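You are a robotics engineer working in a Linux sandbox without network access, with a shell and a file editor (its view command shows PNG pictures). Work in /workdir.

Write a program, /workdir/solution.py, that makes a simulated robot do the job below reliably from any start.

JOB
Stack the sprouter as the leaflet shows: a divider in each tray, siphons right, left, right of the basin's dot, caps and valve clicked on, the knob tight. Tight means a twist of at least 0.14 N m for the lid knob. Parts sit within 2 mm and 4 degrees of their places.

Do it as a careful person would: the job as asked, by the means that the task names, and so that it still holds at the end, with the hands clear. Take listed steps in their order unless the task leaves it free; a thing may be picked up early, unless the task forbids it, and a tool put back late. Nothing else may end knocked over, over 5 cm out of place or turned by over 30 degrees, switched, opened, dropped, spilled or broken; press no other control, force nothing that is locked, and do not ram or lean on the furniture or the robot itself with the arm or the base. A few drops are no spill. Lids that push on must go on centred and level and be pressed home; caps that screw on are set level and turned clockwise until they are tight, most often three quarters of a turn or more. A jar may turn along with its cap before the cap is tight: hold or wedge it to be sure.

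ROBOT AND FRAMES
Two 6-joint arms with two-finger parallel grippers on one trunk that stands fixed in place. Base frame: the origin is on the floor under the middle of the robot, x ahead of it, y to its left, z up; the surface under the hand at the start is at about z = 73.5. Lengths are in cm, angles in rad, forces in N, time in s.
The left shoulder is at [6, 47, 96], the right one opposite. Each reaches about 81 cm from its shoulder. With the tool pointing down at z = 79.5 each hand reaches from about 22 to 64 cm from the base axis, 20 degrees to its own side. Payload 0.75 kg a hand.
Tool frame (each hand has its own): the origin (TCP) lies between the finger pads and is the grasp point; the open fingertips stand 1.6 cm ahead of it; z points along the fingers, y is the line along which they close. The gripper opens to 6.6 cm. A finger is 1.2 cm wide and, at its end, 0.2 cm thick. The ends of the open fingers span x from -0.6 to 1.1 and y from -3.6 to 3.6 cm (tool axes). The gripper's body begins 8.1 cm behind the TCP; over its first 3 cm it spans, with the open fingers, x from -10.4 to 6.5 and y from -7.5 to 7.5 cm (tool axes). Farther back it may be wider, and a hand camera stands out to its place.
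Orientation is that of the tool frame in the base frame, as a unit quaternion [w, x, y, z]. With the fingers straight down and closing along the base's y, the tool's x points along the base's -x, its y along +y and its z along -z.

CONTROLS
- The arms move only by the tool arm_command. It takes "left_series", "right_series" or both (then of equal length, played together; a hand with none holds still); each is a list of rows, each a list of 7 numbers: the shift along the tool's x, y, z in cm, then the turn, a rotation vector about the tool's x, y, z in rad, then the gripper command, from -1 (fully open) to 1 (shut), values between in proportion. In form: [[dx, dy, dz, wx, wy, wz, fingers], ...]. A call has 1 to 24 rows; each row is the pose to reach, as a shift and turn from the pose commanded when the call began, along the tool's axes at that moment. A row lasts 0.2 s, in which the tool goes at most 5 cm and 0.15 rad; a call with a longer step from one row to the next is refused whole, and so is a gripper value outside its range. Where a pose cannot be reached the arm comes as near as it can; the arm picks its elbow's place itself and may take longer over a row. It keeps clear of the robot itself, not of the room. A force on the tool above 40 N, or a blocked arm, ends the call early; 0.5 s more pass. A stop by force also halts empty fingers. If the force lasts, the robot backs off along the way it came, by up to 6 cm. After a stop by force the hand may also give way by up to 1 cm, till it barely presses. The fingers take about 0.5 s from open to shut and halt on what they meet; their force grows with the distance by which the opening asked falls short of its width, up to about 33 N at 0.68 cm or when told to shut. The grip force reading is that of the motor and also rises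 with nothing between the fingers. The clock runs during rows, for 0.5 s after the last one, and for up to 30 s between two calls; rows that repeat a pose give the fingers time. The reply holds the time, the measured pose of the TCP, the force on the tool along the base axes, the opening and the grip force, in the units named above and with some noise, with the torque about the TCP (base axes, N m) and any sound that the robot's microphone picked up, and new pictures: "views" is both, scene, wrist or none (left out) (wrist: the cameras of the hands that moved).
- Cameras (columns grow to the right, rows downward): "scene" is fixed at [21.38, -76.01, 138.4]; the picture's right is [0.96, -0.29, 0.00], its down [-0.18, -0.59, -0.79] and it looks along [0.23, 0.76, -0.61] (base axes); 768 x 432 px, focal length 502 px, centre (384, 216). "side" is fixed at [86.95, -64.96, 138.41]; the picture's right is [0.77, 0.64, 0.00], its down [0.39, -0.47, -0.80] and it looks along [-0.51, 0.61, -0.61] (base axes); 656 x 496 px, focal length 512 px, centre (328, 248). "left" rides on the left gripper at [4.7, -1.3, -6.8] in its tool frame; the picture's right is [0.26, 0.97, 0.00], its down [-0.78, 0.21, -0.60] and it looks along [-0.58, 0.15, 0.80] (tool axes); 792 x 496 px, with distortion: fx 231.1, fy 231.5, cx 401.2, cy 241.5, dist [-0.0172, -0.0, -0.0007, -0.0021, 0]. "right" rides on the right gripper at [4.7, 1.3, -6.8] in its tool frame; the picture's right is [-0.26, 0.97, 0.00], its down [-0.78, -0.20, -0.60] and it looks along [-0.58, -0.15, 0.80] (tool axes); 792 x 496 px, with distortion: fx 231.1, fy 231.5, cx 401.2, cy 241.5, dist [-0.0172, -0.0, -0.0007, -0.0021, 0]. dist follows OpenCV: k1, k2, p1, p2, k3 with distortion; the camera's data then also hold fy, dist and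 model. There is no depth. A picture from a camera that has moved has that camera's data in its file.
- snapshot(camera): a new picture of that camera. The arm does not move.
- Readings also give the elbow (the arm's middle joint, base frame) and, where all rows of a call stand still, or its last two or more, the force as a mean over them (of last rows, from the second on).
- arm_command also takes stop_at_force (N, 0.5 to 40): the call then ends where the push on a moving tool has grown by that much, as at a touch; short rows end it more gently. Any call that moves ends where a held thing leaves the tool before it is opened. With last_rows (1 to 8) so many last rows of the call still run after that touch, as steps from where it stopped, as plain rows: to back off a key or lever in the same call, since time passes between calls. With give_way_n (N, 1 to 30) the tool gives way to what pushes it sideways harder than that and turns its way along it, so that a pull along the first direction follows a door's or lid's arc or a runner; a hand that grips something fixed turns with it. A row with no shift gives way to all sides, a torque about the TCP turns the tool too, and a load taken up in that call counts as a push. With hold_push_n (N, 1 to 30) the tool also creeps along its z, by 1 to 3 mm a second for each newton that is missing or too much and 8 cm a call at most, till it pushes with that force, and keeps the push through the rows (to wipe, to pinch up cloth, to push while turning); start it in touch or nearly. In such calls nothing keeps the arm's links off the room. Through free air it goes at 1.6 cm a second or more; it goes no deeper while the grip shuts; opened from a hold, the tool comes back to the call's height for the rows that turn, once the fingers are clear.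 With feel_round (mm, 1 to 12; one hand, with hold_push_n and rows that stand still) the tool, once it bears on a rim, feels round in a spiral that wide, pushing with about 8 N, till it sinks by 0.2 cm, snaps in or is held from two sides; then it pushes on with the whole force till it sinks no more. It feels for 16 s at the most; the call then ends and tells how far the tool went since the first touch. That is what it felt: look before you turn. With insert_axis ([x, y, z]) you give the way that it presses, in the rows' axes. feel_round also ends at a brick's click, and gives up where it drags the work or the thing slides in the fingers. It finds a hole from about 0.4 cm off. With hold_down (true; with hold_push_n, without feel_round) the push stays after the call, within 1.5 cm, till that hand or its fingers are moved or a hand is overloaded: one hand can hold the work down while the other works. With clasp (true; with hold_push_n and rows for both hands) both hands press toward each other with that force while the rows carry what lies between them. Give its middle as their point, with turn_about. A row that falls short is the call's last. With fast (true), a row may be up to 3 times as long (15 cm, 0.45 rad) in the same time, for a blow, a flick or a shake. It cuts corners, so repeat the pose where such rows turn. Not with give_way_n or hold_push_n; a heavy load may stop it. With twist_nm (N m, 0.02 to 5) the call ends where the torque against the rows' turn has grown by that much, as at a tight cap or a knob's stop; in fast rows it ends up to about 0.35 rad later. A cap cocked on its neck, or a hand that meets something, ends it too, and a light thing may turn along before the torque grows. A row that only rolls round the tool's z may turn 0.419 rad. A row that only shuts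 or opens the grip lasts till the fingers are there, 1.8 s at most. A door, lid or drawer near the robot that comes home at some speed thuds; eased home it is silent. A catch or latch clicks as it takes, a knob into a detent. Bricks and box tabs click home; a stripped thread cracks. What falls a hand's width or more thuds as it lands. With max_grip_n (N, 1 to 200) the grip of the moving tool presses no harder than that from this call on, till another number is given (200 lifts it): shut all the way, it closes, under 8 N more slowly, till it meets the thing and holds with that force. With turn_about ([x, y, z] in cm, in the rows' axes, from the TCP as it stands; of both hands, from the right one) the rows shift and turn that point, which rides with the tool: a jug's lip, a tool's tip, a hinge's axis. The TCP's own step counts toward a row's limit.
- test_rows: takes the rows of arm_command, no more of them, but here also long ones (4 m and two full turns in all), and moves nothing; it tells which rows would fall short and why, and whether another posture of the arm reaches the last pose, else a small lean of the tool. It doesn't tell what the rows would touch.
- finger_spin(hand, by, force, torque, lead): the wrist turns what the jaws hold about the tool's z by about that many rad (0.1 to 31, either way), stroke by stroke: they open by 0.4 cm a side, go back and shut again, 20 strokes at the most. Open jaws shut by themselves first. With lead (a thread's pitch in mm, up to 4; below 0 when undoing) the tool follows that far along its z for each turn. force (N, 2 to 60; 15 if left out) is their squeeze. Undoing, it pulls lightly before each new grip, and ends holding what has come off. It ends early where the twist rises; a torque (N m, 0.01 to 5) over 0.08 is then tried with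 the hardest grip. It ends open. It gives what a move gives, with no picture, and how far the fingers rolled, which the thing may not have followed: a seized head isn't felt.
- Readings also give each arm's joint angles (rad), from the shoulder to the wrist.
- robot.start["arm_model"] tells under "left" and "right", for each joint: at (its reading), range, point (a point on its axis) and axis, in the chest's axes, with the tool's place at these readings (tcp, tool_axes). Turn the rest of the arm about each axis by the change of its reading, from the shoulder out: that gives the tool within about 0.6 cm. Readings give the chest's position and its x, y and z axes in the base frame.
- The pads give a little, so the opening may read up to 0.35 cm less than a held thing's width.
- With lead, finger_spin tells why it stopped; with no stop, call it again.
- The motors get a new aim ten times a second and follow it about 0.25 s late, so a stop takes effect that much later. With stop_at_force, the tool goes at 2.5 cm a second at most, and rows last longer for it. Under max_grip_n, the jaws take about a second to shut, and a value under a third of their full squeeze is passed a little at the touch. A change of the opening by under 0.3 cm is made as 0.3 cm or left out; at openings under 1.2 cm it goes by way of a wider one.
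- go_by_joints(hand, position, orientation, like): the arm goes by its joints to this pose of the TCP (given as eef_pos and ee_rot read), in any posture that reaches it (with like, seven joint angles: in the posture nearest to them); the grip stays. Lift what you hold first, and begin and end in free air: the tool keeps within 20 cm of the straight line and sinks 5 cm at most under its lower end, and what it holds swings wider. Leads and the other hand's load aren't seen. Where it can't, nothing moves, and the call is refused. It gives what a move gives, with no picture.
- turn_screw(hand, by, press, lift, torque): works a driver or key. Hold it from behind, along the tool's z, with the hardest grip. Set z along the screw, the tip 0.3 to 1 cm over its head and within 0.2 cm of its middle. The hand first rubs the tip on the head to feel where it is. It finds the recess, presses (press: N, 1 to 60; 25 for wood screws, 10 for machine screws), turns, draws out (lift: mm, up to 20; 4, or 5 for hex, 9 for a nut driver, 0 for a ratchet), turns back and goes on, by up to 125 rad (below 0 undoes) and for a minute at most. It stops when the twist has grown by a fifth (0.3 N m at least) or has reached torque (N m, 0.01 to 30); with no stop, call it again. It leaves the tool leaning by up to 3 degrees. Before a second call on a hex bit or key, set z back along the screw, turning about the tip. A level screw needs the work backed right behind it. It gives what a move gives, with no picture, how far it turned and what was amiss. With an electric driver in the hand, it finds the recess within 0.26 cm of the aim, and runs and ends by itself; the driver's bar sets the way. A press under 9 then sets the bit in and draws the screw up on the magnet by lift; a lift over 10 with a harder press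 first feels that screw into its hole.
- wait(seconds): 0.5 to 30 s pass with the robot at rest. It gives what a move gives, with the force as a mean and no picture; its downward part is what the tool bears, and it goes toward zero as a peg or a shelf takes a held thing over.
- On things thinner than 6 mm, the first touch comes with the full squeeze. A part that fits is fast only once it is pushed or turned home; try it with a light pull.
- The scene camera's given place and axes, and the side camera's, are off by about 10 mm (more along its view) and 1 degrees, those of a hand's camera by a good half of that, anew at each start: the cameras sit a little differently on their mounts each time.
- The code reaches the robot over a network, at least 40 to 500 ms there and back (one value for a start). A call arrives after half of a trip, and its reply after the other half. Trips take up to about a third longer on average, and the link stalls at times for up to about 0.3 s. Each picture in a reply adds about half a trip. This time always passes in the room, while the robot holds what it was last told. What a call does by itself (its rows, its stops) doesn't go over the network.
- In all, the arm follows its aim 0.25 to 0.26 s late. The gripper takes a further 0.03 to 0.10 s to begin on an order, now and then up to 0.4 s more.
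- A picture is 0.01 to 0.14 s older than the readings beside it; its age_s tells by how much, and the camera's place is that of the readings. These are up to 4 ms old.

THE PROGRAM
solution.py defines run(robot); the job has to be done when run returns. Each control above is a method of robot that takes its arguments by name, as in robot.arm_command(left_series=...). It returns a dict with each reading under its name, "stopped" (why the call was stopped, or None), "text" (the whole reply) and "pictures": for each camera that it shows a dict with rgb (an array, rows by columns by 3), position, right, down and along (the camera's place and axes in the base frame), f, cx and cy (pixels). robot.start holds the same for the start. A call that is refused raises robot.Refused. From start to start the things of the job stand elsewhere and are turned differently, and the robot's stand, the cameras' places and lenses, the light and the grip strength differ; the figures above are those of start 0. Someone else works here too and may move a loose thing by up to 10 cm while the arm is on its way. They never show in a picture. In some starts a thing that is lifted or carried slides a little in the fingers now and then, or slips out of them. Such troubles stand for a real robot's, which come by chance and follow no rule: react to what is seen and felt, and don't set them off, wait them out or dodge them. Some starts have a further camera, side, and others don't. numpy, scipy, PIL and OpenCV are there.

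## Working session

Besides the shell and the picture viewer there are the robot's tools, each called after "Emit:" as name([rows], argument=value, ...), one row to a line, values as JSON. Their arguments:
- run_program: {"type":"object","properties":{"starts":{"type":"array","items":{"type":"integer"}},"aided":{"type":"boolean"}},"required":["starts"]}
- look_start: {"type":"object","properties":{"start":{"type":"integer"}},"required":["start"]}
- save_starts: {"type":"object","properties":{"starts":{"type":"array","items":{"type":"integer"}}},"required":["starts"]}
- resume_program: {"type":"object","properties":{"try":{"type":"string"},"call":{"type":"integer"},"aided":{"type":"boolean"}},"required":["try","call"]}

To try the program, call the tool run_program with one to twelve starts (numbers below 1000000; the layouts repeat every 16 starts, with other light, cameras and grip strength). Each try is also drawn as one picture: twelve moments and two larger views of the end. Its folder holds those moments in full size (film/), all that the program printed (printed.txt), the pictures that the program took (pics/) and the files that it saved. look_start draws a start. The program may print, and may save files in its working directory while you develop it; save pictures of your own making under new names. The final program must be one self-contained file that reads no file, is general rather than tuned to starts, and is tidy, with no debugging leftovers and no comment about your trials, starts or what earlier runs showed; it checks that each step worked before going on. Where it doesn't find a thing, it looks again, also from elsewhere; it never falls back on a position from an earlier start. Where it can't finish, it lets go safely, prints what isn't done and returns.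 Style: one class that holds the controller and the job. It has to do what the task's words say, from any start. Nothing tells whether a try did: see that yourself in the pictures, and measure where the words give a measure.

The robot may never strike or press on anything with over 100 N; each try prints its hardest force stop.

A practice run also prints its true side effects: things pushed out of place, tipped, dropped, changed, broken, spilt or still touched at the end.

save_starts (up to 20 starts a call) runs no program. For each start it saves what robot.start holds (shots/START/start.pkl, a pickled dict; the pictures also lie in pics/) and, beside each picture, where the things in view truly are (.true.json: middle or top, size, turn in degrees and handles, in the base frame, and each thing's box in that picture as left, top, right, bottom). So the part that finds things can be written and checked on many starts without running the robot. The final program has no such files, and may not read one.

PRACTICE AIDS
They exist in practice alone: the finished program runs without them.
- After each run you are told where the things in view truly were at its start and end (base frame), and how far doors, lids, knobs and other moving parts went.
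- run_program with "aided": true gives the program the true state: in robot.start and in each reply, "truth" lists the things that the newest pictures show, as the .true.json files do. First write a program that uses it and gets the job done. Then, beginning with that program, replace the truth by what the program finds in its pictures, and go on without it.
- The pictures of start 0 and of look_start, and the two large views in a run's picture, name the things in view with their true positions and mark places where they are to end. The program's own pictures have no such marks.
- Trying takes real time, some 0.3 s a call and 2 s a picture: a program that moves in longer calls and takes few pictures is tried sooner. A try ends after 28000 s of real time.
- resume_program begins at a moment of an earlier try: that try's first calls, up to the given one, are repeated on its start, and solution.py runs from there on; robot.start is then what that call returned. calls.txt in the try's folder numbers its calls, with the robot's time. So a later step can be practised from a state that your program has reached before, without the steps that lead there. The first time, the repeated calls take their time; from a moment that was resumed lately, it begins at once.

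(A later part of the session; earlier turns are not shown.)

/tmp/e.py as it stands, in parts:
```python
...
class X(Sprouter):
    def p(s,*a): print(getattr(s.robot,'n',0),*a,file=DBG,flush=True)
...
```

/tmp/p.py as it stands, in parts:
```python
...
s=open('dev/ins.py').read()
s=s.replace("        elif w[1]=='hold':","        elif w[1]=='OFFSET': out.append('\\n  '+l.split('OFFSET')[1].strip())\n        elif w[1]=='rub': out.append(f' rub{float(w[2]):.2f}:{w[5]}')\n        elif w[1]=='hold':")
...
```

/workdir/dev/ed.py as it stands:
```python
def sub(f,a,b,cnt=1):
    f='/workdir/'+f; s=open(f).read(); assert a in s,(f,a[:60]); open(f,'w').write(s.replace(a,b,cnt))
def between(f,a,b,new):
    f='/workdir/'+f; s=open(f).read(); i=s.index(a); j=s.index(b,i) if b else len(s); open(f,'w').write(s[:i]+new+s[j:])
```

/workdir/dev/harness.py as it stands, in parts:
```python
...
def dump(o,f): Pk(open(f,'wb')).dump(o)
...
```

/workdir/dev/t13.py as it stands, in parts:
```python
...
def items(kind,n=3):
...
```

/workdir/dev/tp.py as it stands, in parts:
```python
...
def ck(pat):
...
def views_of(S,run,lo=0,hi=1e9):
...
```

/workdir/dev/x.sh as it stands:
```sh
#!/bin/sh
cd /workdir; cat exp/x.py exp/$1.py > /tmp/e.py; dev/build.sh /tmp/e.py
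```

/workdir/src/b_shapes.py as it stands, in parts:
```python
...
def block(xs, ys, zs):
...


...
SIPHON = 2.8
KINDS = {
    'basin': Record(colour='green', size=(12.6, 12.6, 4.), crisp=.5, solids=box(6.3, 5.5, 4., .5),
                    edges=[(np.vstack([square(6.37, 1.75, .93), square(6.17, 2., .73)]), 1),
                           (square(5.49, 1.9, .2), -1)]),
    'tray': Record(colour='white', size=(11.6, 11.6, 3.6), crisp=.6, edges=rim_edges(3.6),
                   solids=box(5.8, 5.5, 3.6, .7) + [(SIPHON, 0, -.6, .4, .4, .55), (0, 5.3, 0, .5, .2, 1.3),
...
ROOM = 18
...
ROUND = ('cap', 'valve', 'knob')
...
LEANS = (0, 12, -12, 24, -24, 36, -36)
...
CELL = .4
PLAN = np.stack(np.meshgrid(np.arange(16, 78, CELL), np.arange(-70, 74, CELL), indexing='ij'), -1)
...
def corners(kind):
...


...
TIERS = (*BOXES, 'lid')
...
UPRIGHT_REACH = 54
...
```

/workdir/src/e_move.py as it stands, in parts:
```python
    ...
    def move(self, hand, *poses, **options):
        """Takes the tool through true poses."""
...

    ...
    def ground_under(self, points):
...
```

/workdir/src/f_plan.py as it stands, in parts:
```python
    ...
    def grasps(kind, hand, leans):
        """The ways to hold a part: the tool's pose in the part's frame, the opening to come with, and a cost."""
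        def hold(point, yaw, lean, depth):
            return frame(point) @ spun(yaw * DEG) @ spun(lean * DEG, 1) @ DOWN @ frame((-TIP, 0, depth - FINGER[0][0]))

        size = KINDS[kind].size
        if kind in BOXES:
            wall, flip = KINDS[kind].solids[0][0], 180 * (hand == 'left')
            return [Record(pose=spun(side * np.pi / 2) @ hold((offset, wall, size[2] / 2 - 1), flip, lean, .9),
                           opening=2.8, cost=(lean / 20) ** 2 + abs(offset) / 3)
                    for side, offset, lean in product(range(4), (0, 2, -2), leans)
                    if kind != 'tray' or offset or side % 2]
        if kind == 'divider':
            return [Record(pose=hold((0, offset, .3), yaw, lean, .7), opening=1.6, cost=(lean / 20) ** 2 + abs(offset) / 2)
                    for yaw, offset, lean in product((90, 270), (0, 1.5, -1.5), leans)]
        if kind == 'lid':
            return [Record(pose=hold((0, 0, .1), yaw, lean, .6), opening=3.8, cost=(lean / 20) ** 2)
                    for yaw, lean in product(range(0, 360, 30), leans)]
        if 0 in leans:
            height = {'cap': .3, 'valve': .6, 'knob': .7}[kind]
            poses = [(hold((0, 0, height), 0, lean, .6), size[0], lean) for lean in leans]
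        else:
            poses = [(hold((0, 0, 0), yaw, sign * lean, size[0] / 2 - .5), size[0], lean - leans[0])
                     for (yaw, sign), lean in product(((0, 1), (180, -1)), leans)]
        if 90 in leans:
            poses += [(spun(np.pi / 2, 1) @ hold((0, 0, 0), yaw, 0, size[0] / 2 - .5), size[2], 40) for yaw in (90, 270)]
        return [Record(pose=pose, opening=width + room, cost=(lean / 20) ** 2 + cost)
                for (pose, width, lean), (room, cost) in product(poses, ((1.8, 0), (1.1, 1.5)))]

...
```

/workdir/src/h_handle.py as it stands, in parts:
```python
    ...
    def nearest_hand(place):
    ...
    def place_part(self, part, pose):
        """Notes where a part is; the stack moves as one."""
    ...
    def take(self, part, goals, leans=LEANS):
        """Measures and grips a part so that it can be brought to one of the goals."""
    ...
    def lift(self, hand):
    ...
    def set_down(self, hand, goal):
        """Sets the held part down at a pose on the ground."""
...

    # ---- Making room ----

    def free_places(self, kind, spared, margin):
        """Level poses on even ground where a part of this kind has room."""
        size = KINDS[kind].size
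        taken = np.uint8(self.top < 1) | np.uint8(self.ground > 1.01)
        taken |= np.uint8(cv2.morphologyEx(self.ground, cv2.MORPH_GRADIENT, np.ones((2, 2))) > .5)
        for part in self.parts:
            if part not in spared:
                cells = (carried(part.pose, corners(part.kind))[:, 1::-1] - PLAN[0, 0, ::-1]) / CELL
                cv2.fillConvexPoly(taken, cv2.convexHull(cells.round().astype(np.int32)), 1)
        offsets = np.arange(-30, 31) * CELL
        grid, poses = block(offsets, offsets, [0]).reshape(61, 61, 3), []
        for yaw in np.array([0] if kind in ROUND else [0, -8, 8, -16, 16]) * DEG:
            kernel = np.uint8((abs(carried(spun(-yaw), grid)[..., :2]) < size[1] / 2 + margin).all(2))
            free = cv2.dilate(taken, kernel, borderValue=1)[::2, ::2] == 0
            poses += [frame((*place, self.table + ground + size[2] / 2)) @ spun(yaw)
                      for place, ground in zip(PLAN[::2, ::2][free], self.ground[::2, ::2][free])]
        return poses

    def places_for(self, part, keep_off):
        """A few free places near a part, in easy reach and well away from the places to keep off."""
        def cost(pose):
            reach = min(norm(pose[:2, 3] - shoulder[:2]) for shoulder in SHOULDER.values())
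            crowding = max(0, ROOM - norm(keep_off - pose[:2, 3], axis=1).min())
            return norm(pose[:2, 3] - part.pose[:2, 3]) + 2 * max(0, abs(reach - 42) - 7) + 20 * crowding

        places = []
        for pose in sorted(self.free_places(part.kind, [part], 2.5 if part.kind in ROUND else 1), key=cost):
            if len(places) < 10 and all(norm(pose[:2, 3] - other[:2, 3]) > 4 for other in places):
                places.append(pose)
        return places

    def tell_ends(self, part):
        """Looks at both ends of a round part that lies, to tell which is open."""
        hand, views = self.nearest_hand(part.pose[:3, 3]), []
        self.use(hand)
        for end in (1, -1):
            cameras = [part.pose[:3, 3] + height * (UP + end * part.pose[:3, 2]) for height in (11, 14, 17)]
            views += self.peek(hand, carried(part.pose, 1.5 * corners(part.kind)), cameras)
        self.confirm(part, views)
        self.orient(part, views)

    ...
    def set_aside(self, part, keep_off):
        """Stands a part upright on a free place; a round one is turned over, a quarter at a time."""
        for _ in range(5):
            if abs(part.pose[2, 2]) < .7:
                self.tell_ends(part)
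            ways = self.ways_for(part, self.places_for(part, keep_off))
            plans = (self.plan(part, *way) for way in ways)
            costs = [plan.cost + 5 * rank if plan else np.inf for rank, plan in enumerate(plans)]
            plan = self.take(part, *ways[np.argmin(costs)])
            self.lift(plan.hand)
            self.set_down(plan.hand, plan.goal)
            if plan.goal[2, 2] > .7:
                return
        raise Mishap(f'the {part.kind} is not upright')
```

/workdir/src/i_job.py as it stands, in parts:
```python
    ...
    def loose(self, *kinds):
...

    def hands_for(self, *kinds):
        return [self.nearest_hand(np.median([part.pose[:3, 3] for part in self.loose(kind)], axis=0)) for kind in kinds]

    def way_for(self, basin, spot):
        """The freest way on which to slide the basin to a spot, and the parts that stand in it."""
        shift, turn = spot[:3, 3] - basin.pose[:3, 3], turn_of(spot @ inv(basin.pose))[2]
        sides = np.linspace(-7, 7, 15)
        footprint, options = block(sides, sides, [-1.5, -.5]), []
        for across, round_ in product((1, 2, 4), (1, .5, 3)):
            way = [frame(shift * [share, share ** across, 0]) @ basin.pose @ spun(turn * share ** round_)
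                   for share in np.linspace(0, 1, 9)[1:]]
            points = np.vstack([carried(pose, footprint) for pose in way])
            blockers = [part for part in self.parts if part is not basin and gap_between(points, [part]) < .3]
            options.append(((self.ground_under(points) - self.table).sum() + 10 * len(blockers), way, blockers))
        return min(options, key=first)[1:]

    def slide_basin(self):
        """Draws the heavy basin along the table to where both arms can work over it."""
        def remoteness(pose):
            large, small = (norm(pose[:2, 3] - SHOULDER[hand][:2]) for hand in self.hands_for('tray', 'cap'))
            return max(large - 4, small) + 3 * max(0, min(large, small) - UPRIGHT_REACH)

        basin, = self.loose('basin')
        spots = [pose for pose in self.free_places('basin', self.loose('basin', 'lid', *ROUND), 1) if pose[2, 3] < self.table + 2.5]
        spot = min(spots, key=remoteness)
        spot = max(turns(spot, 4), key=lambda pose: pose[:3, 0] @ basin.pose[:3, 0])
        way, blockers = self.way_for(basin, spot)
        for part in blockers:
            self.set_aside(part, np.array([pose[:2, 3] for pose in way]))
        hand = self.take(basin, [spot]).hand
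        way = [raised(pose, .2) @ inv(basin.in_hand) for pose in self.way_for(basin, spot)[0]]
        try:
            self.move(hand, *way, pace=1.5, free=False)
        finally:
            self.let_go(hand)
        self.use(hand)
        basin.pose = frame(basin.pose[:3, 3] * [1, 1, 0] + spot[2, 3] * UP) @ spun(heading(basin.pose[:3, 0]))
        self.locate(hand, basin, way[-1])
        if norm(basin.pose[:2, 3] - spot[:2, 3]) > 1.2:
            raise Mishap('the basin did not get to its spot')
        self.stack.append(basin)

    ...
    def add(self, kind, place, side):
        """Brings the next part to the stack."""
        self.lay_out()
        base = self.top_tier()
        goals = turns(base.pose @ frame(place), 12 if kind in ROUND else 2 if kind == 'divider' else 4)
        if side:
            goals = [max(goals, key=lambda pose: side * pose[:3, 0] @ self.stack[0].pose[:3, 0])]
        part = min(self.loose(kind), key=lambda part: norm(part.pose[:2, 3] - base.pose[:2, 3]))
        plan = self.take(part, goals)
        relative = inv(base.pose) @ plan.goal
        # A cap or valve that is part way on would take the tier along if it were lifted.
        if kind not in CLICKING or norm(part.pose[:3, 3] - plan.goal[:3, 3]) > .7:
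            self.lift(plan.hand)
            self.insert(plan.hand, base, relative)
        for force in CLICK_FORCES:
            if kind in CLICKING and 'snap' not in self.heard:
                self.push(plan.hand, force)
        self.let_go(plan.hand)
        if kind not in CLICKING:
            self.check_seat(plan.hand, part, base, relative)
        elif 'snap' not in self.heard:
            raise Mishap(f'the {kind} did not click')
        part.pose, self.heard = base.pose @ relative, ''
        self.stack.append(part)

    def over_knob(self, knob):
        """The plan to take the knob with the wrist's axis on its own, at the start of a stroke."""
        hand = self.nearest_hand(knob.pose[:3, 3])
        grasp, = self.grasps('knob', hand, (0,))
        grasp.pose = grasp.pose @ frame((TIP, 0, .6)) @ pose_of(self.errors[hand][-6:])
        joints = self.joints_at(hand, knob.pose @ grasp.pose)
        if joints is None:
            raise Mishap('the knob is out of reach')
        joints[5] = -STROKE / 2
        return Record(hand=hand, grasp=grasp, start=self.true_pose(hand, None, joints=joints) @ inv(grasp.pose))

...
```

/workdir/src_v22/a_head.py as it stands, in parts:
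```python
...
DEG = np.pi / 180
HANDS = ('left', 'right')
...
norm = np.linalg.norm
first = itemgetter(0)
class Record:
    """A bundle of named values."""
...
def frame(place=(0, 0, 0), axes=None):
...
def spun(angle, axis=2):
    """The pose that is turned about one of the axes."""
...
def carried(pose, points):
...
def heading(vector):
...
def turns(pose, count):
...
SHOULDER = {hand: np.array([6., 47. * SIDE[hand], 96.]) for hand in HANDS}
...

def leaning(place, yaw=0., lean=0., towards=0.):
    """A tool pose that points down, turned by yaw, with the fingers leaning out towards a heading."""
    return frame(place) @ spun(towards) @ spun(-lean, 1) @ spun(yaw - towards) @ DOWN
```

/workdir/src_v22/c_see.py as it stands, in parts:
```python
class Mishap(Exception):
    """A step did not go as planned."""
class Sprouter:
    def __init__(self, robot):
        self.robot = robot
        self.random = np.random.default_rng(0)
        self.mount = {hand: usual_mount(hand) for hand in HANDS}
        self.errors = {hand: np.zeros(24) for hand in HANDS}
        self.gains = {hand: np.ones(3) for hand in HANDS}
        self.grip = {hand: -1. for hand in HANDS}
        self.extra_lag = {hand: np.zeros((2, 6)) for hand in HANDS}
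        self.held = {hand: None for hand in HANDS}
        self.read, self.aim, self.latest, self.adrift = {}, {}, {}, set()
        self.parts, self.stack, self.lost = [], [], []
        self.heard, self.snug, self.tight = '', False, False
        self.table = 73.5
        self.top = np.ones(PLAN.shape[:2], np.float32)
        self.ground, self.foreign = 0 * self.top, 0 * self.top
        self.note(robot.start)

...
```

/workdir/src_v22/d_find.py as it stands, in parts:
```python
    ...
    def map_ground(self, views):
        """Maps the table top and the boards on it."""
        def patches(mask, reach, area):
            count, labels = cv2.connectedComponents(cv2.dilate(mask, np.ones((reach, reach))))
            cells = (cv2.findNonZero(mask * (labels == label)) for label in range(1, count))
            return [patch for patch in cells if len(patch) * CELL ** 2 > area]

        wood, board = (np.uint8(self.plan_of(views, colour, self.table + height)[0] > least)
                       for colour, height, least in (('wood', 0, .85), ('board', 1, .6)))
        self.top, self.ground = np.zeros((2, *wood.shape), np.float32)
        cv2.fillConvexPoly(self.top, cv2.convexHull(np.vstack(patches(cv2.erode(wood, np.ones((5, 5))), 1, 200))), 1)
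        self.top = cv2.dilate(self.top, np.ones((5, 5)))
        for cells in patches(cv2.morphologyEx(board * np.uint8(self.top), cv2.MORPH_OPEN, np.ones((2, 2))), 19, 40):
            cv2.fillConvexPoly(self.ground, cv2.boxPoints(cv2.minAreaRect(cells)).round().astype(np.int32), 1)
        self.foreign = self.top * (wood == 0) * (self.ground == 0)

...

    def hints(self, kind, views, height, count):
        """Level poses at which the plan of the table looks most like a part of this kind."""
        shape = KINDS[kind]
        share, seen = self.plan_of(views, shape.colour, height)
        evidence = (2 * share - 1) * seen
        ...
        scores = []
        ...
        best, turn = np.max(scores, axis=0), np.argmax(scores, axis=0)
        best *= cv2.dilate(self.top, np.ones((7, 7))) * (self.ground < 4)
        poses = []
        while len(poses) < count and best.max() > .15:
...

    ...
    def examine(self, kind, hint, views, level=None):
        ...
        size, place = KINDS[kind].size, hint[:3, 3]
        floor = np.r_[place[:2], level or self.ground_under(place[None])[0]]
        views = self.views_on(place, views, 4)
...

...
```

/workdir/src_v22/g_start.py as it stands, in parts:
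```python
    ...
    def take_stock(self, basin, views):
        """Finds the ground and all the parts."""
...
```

```bash
cd /workdir && cat > /tmp/ed2.py <<'E'
exec(open('/workdir/dev/ed.py').read())
d='src/d_find.py'; h='src/h_handle.py'; j='src/i_job.py'
between(d,"        self.top, self.ground = np.zeros((2,","    def hints(self",'''        self.top, self.boards = np.zeros((2, *wood.shape), np.float32)
        y, x, wide, deep = cv2.boundingRect(np.vstack(patches(cv2.erode(wood, np.ones((7, 7))), 1, 150)))
        self.top[max(0, x - 3):x + deep + 3, max(0, y - 3):y + wide + 3] = 1
        for cells in patches(cv2.morphologyEx(board * np.uint8(self.top), cv2.MORPH_OPEN, np.ones((2, 2))), 19, 40):
            cv2.fillConvexPoly(self.boards, cv2.boxPoints(cv2.minAreaRect(cells)).round().astype(np.int32), 1)
        self.ground, self.foreign = self.boards, np.uint8(self.top * (wood == 0) * (self.boards == 0))

    def map_obstacles(self):
        """Raises the ground over what stands on the table and is no part."""
        for part in self.parts:
            if part not in self.lost:
                self.foreign[norm(PLAN - part.pose[:2, 3], axis=2) < .75 * norm(KINDS[part.kind].size)] = 0
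        foreign = cv2.morphologyEx(self.foreign, cv2.MORPH_OPEN, np.ones((7, 7)))
        self.ground = self.boards + foreign * (1 + 2 * CELL * cv2.distanceTransform(foreign, cv2.DIST_L2, 3))

''')
sub(d,"        best *= cv2.dilate(self.top, np.ones((7, 7))) * (self.ground < 4)\n","        best *= .4 + .6 * cv2.dilate(self.top, np.ones((7, 7))) * (self.ground < 4)\n")
sub(d,"level or self.ground_under(place[None])[0]]","level or min(self.table + 1, self.ground_under(place[None])[0])]")
sub('src/c_see.py',"        self.ground, self.foreign = 0 * self.top, 0 * self.top\n","        self.ground = self.boards = self.foreign = 0 * self.top\n")
sub('src/f_plan.py',"product((90, 270), (0, 1.5, -1.5), leans)","product((90, 270), (0, 1.5, -1.5, 3, -3), leans)")
between(h,"    def free_places(self","    def tell_ends(self",'''    def free_places(self, kind, spared, margin):
        """Level poses on even ground where a part of this kind has room."""
        size = np.array(KINDS[kind].size)
        taken = np.uint8(self.top < 1) | cv2.dilate(np.uint8(self.ground > 1.01), np.ones((9, 9)))
        taken |= np.uint8(cv2.morphologyEx(self.ground, cv2.MORPH_GRADIENT, np.ones((2, 2))) > .5)
        for part in self.parts:
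            if part not in spared:
                cells = (carried(part.pose, corners(part.kind))[:, 1::-1] - PLAN[0, 0, ::-1]) / CELL
                cv2.fillConvexPoly(taken, cv2.convexHull(cells.round().astype(np.int32)), 1)
        offsets = np.arange(-30, 31) * CELL
        grid, poses = block(offsets, offsets, [0]).reshape(61, 61, 3), []
        for yaw in [0] if kind in ROUND else range(0, 180, 30) if kind == 'divider' else [0, -8, 8, -16, 16]:
            kernel = np.uint8((abs(carried(spun(-yaw * DEG), grid)) < size / 2 + margin).all(2))
            free = cv2.dilate(taken, kernel, borderValue=1)[::2, ::2] == 0
            poses += [frame((*place, self.table + ground + size[2] / 2)) @ spun(yaw * DEG)
                      for place, ground in zip(PLAN[::2, ::2][free], self.ground[::2, ::2][free])]
        return poses

    def places_for(self, part, cost):
        """A few free places for a part, apart from each other, the cheapest first."""
        places = []
        for pose in sorted(self.free_places(part.kind, [part], 1 if part.kind in TIERS else 2.5), key=cost):
            if len(places) < 10 and all(norm(pose[:2] - other[:2]) > 4 or part.kind == 'divider'
                                        and abs(pose[:3, 0] @ other[:3, 0]) < .7 for other in places):
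                places.append(pose)
        return places

''')
sub(h,'''        """Stands a part upright on a free place; a round one is turned over, a quarter at a time."""
''','''        """Stands a part upright, in easy reach and away from some places; it is turned over a quarter at a time."""
        def cost(pose):
            crowding = max(0, ROOM - norm(keep_off - pose[:2, 3], axis=1).min())
            return norm(pose[:2, 3] - part.pose[:2, 3]) + 2 * max(0, abs(min(reaches(pose)) - 42) - 7) + 20 * crowding

''')
sub(h,"self.places_for(part, keep_off))","self.places_for(part, cost))")
sub(h,"""            plan = self.take(part, *ways[np.argmin(costs)])
            self.lift(plan.hand)
            self.set_down(plan.hand, plan.goal)
            if plan.goal[2, 2] > .7:
                return
        raise Mishap(f'the {part.kind} is not upright')
""","""            self.shift(part, *ways[np.argmin(costs)])
            if part.pose[2, 2] > .7:
                return
        raise Mishap(f'the {part.kind} is not upright')

    def relay(self, part, goals):
        \"\"\"Sets a part down between the arms, from where it can be brought to the goals.\"\"\"
        places = self.places_for(part, lambda pose: max(reaches(pose)))
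        poses = [pose for place in places for pose in turns(place, 2 if part.kind == 'divider' else 4)]
        self.shift(part, [pose for pose in poses if self.plan(Record(kind=part.kind, pose=pose), goals)])
""")
sub(h,"""    # ---- Making room ----
""","""    def shift(self, part, goals, leans=LEANS):
        \"\"\"Moves a part to one of these poses on the ground.\"\"\"
        plan = self.take(part, goals, leans)
        self.lift(plan.hand)
        self.set_down(plan.hand, plan.goal)

    # ---- Making room ----
""")
sub(h,"norm(pose[:2] - other[:2]) > 4","norm(pose[:2, 3] - other[:2, 3]) > 4")
sub('src/a_head.py',"def leaning(","""def reaches(pose):
    \"\"\"How far a pose lies from the shoulders, seen from above.\"\"\"
    return [norm(pose[:2, 3] - SHOULDER[hand][:2]) for hand in HANDS]


def leaning(""")
between(j,"    def slide_basin(self","        way, blockers = self.way_for",'''    def spot_for(self, basin):
        """The free pose on the table at which the arms can best work over the basin."""
        def remoteness(pose):
            large, small, flat = (pose[:2, 3] - SHOULDER[hand][:2] for hand in hands)
            # A hand that holds a divider can lean only along it.
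            wrist = min(norm(flat + way * pose[:2, 1]) for way in (13, -13))
            return (max(norm(large) - 4, norm(small)) + 3 * max(0, min(reaches(pose)) - UPRIGHT_REACH)
                    + 3 * max(0, wrist - UPRIGHT_REACH - 2))

        hands = [self.nearest_hand(np.median([part.pose[:3, 3] for part in self.loose(kind)], axis=0))
                 for kind in ('tray', 'cap', 'divider')]
        quarter = max(turns(np.eye(4), 4), key=lambda pose: pose[:3, 0] @ basin.pose[:3, 0])
        spots = self.free_places('basin', self.loose('basin', 'lid', *ROUND), .7)
        return min((pose @ quarter for pose in spots if pose[2, 3] < self.table + 2.5), key=remoteness)

    def slide_basin(self):
        """Draws the heavy basin along the table to where both arms can work over it."""
        self.map_obstacles()
        basin, = self.loose('basin')
        spot = self.spot_for(basin)
''')
between(j,"    def hands_for(self","    def way_for(self","")
sub(j,"""            self.move(hand, *way, pace=1.5, free=False)
""","""            self.move(hand, *way, pace=1.5, free=False)
            short = (way[-1] - self.pose(hand))[:3, 3] * [1, 1, 0]
            self.move(hand, frame(np.clip(short, -.8, .8)) @ way[-1], pace=1.5, free=False)
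""")
sub(j,"        plan = self.take(part, goals)\n","""        if not self.plan(part, goals):
            self.relay(part, goals)
        plan = self.take(part, goals)
""")
sub(j,"grasp, = self.grasps('knob', hand, (0,))","grasp = self.grasps('knob', hand, (0,))[0]")
E
python3 /tmp/ed2.py && export OMP_NUM_THREADS=1 OPENBLAS_NUM_THREADS=1 && cat > dev/t50.py <<'E'
__name__='x'
exec(open('/workdir/dev/tp.py').read())
ims=[]
for run in sys.argv[1:]:
    fs=glob.glob(f'runs/{run}/ck_stock*'); S=ck(run+'/ck_stock'); n=int(fs[0].split('ck_stock_')[1].split('_')[0]); V=views_of(S,run,0,n)
    old=S.parts; B=old[0].pose; S.lost=[]; t=time.time(); S.take_stock(B,V)
    d=max(min([norm(p.pose[:3,3]-q.pose[:3,3]) for q in old if q.kind==p.kind]) for p in S.parts)
    out=''
    if not S.lost:
        G=S.spot_for(S.parts[0]); way,bl=S.way_for(S.parts[0],G); out=f"{G[:2,3]} {heading(G[:3,0])/DEG:.0f} from {heading(B[:3,0])/DEG:.0f} {np.round(reaches(G))} {[b.kind for b in bl]}"
    print(run,[p.kind for p in S.lost],round(d,1),'min score',round(min(getattr(p,'score',1) for p in S.parts),2),out,round(time.time()-t),flush=True)
    save_=S.robot; dump({k:v for k,v in vars(S).items() if k in('parts','top','ground','boards','foreign','table','lost')},f'dev/stock_{run}.pkl')
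E
(python3 dev/t50.py 023_start{29,27,16,17,22,24,25,26,30,31} > /tmp/o1 &  python3 dev/t50.py 020_start{2,3,4,5,7} 022_start{11,12,13} > /tmp/o2; wait); cat /tmp/o1 /tmp/o2
```

```text
023_start29 [] 22.5 min score 0.49 [33.6  4.4] -90 from -93 [51. 58.] [] 6
023_start27 [] 0.0 min score 0.47 [34.4 10.8] -74 from -109 [46. 64.] [] 5
023_start16 [] 0.0 min score 0.47 [32.8 -2. ] -90 from -92 [56. 52.] ['lid'] 5
023_start17 [] 0.0 min score 0.46 [32.8  5.2] -90 from -79 [50. 59.] [] 5
023_start22 [] 0.0 min score 0.45 [37.6 -3.6] -90 from -105 [60. 54.] [] 5
023_start24 [] 0.0 min score 0.44 [37.6  3.6] -90 from -92 [54. 60.] [] 5
023_start25 [] 0.0 min score 0.48 [32. -2.] -90 from -72 [55. 52.] [] 5
023_start26 [] 0.0 min score 0.37 [32. -2.] -90 from -117 [55. 52.] [] 5
023_start30 [] 0.0 min score 0.43 [32.8 -2. ] -90 from -82 [56. 52.] [] 5
023_start31 [] 0.0 min score 0.44 [32.8 -0.4] -90 from -99 [54. 54.] [] 5
020_start2 [] 0.0 min score 0.44 [37.6 -3.6] -90 from -100 [60. 54.] [] 6
020_start3 [] 0.0 min score 0.42 [34.4 -2. ] -90 from -106 [57. 53.] [] 6
020_start4 [] 0.0 min score 0.51 [32.8 -2. ] -90 from -79 [56. 52.] [] 5
020_start5 ['divider'] 0.0 min score 0.44  5
020_start7 [] 0.0 min score 0.48 [32.8 -2. ] -90 from -90 [56. 52.] [] 5
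022_start11 [] 0.0 min score 0.49 [34.4 10.8] -74 from -109 [46. 64.] [] 5
022_start12 [] 0.0 min score 0.42 [32.8 -2. ] -90 from -87 [56. 52.] [] 5
022_start13 [] 0.0 min score 0.5 [32.8  4.4] -90 from -93 [50. 58.] [] 5
```

```bash
cd /workdir && export OMP_NUM_THREADS=1 OPENBLAS_NUM_THREADS=1 && cat > dev/t51.py <<'E'
__name__='x'
exec(open('/workdir/dev/tp.py').read())
def shift(s,part,goals,leans=LEANS):
    p=s.plan(part,goals,leans)
    print('   shift',part.kind,len(goals),p and (p.hand,p.goal[:3,3],round(heading(p.goal[:3,0])/DEG),round(p.cost,1)))
    if p: part.pose=p.goal
Sprouter.shift=shift
for dy,yaw in ((0,0),(1,0),(3,0),(0,16),(1,16),(6,0)):
  for kind,place in (('divider',(0,0,-.1)),('cap',(-SIPHON,0,0)),('lid',(0,0,13))):
    S=ck('023_start27/ck_cap3'); tray=S.stack[1]
    S.place_part(tray,frame((0,dy,0))@tray.pose@spun(yaw*DEG))
    d=min(S.loose(kind),key=lambda p:-p.pose[1,3]); G=turns(tray.pose@frame(place),{'divider':2,'cap':12,'lid':4}[kind]); t=time.time()
    p=S.plan(d,G)
    if not p: S.relay(d,G); p=S.plan(d,G)
    print(dy,yaw,kind,p and f'{p.hand} {np.arccos(-(p.goal@p.grasp.pose)[2,2])/DEG:.0f}({p.cost:.0f})',round(time.time()-t,1))
E
python3 dev/t51.py
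```

```text
   shift divider 20 ('right', array([ 44.8 , -11.6 ,  75.69]), 180, np.float64(0.0))
0 0 divider left 36(14) 0.9
0 0 cap left 24(2) 0.0
0 0 lid right 24(2) 0.0
   shift divider 20 ('right', array([ 44.8 , -11.6 ,  75.69]), 180, np.float64(0.0))
1 0 divider left 36(14) 0.9
1 0 cap left 24(2) 0.0
1 0 lid right 36(3) 0.0
   shift divider 20 ('right', array([ 35.2 , -10.8 ,  75.69]), 180, np.float64(0.0))
3 0 divider left 24(2) 0.7
3 0 cap left 24(2) 0.0
3 0 lid right 36(3) 0.0
0 16 divider right 24(2) 0.1
0 16 cap left 24(2) 0.0
0 16 lid right 24(2) 0.0
1 16 divider right 24(4) 0.1
1 16 cap left 24(2) 0.0
1 16 lid right 24(3) 0.0
   shift divider 20 ('right', array([ 35.2 , -10.8 ,  75.69]), 180, np.float64(0.0))
6 0 divider left 24(2) 0.7
6 0 cap left 24(2) 0.0
6 0 lid right 36(5) 0.0
```

```bash
cd /workdir && cat > /tmp/ed3.py <<'E'
exec(open('/workdir/dev/ed.py').read())
sub('src/h_handle.py',"""        self.shift(part, [pose for pose in poses if self.plan(Record(kind=part.kind, pose=pose), goals)])
""","""        plans = filter(None, (self.plan(Record(kind=part.kind, pose=pose), goals) for pose in poses))
        self.shift(part, [plan.start for plan in sorted(plans, key=lambda plan: plan.cost)[:3]])
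""")
E
python3 /tmp/ed3.py && export OMP_NUM_THREADS=1 OPENBLAS_NUM_THREADS=1 && python3 dev/t51.py | grep -B1 "divider [lr]" && python3 -m pyflakes solution.py 2>/dev/null | head; dev/x.sh e11
```

```text
   shift divider 3 ('right', array([44.  ,  9.2 , 74.69]), 180, np.float64(3.6))
0 0 divider left 12(0) 0.9
--
   shift divider 3 ('right', array([44.  ,  9.2 , 74.69]), 180, np.float64(3.6))
1 0 divider left 12(0) 0.9
--
   shift divider 3 ('right', array([44.  ,  9.2 , 74.69]), 180, np.float64(3.6))
3 0 divider left 12(0) 0.7
--
3 0 lid right 36(3) 0.0
0 16 divider right 24(2) 0.1
--
0 16 lid right 24(2) 0.0
1 16 divider right 24(4) 0.1
--
   shift divider 3 ('right', array([33.6 ,  5.2 , 74.69]), 90, np.float64(0.7))
6 0 divider left 12(0) 0.7
1802 solution.py
```

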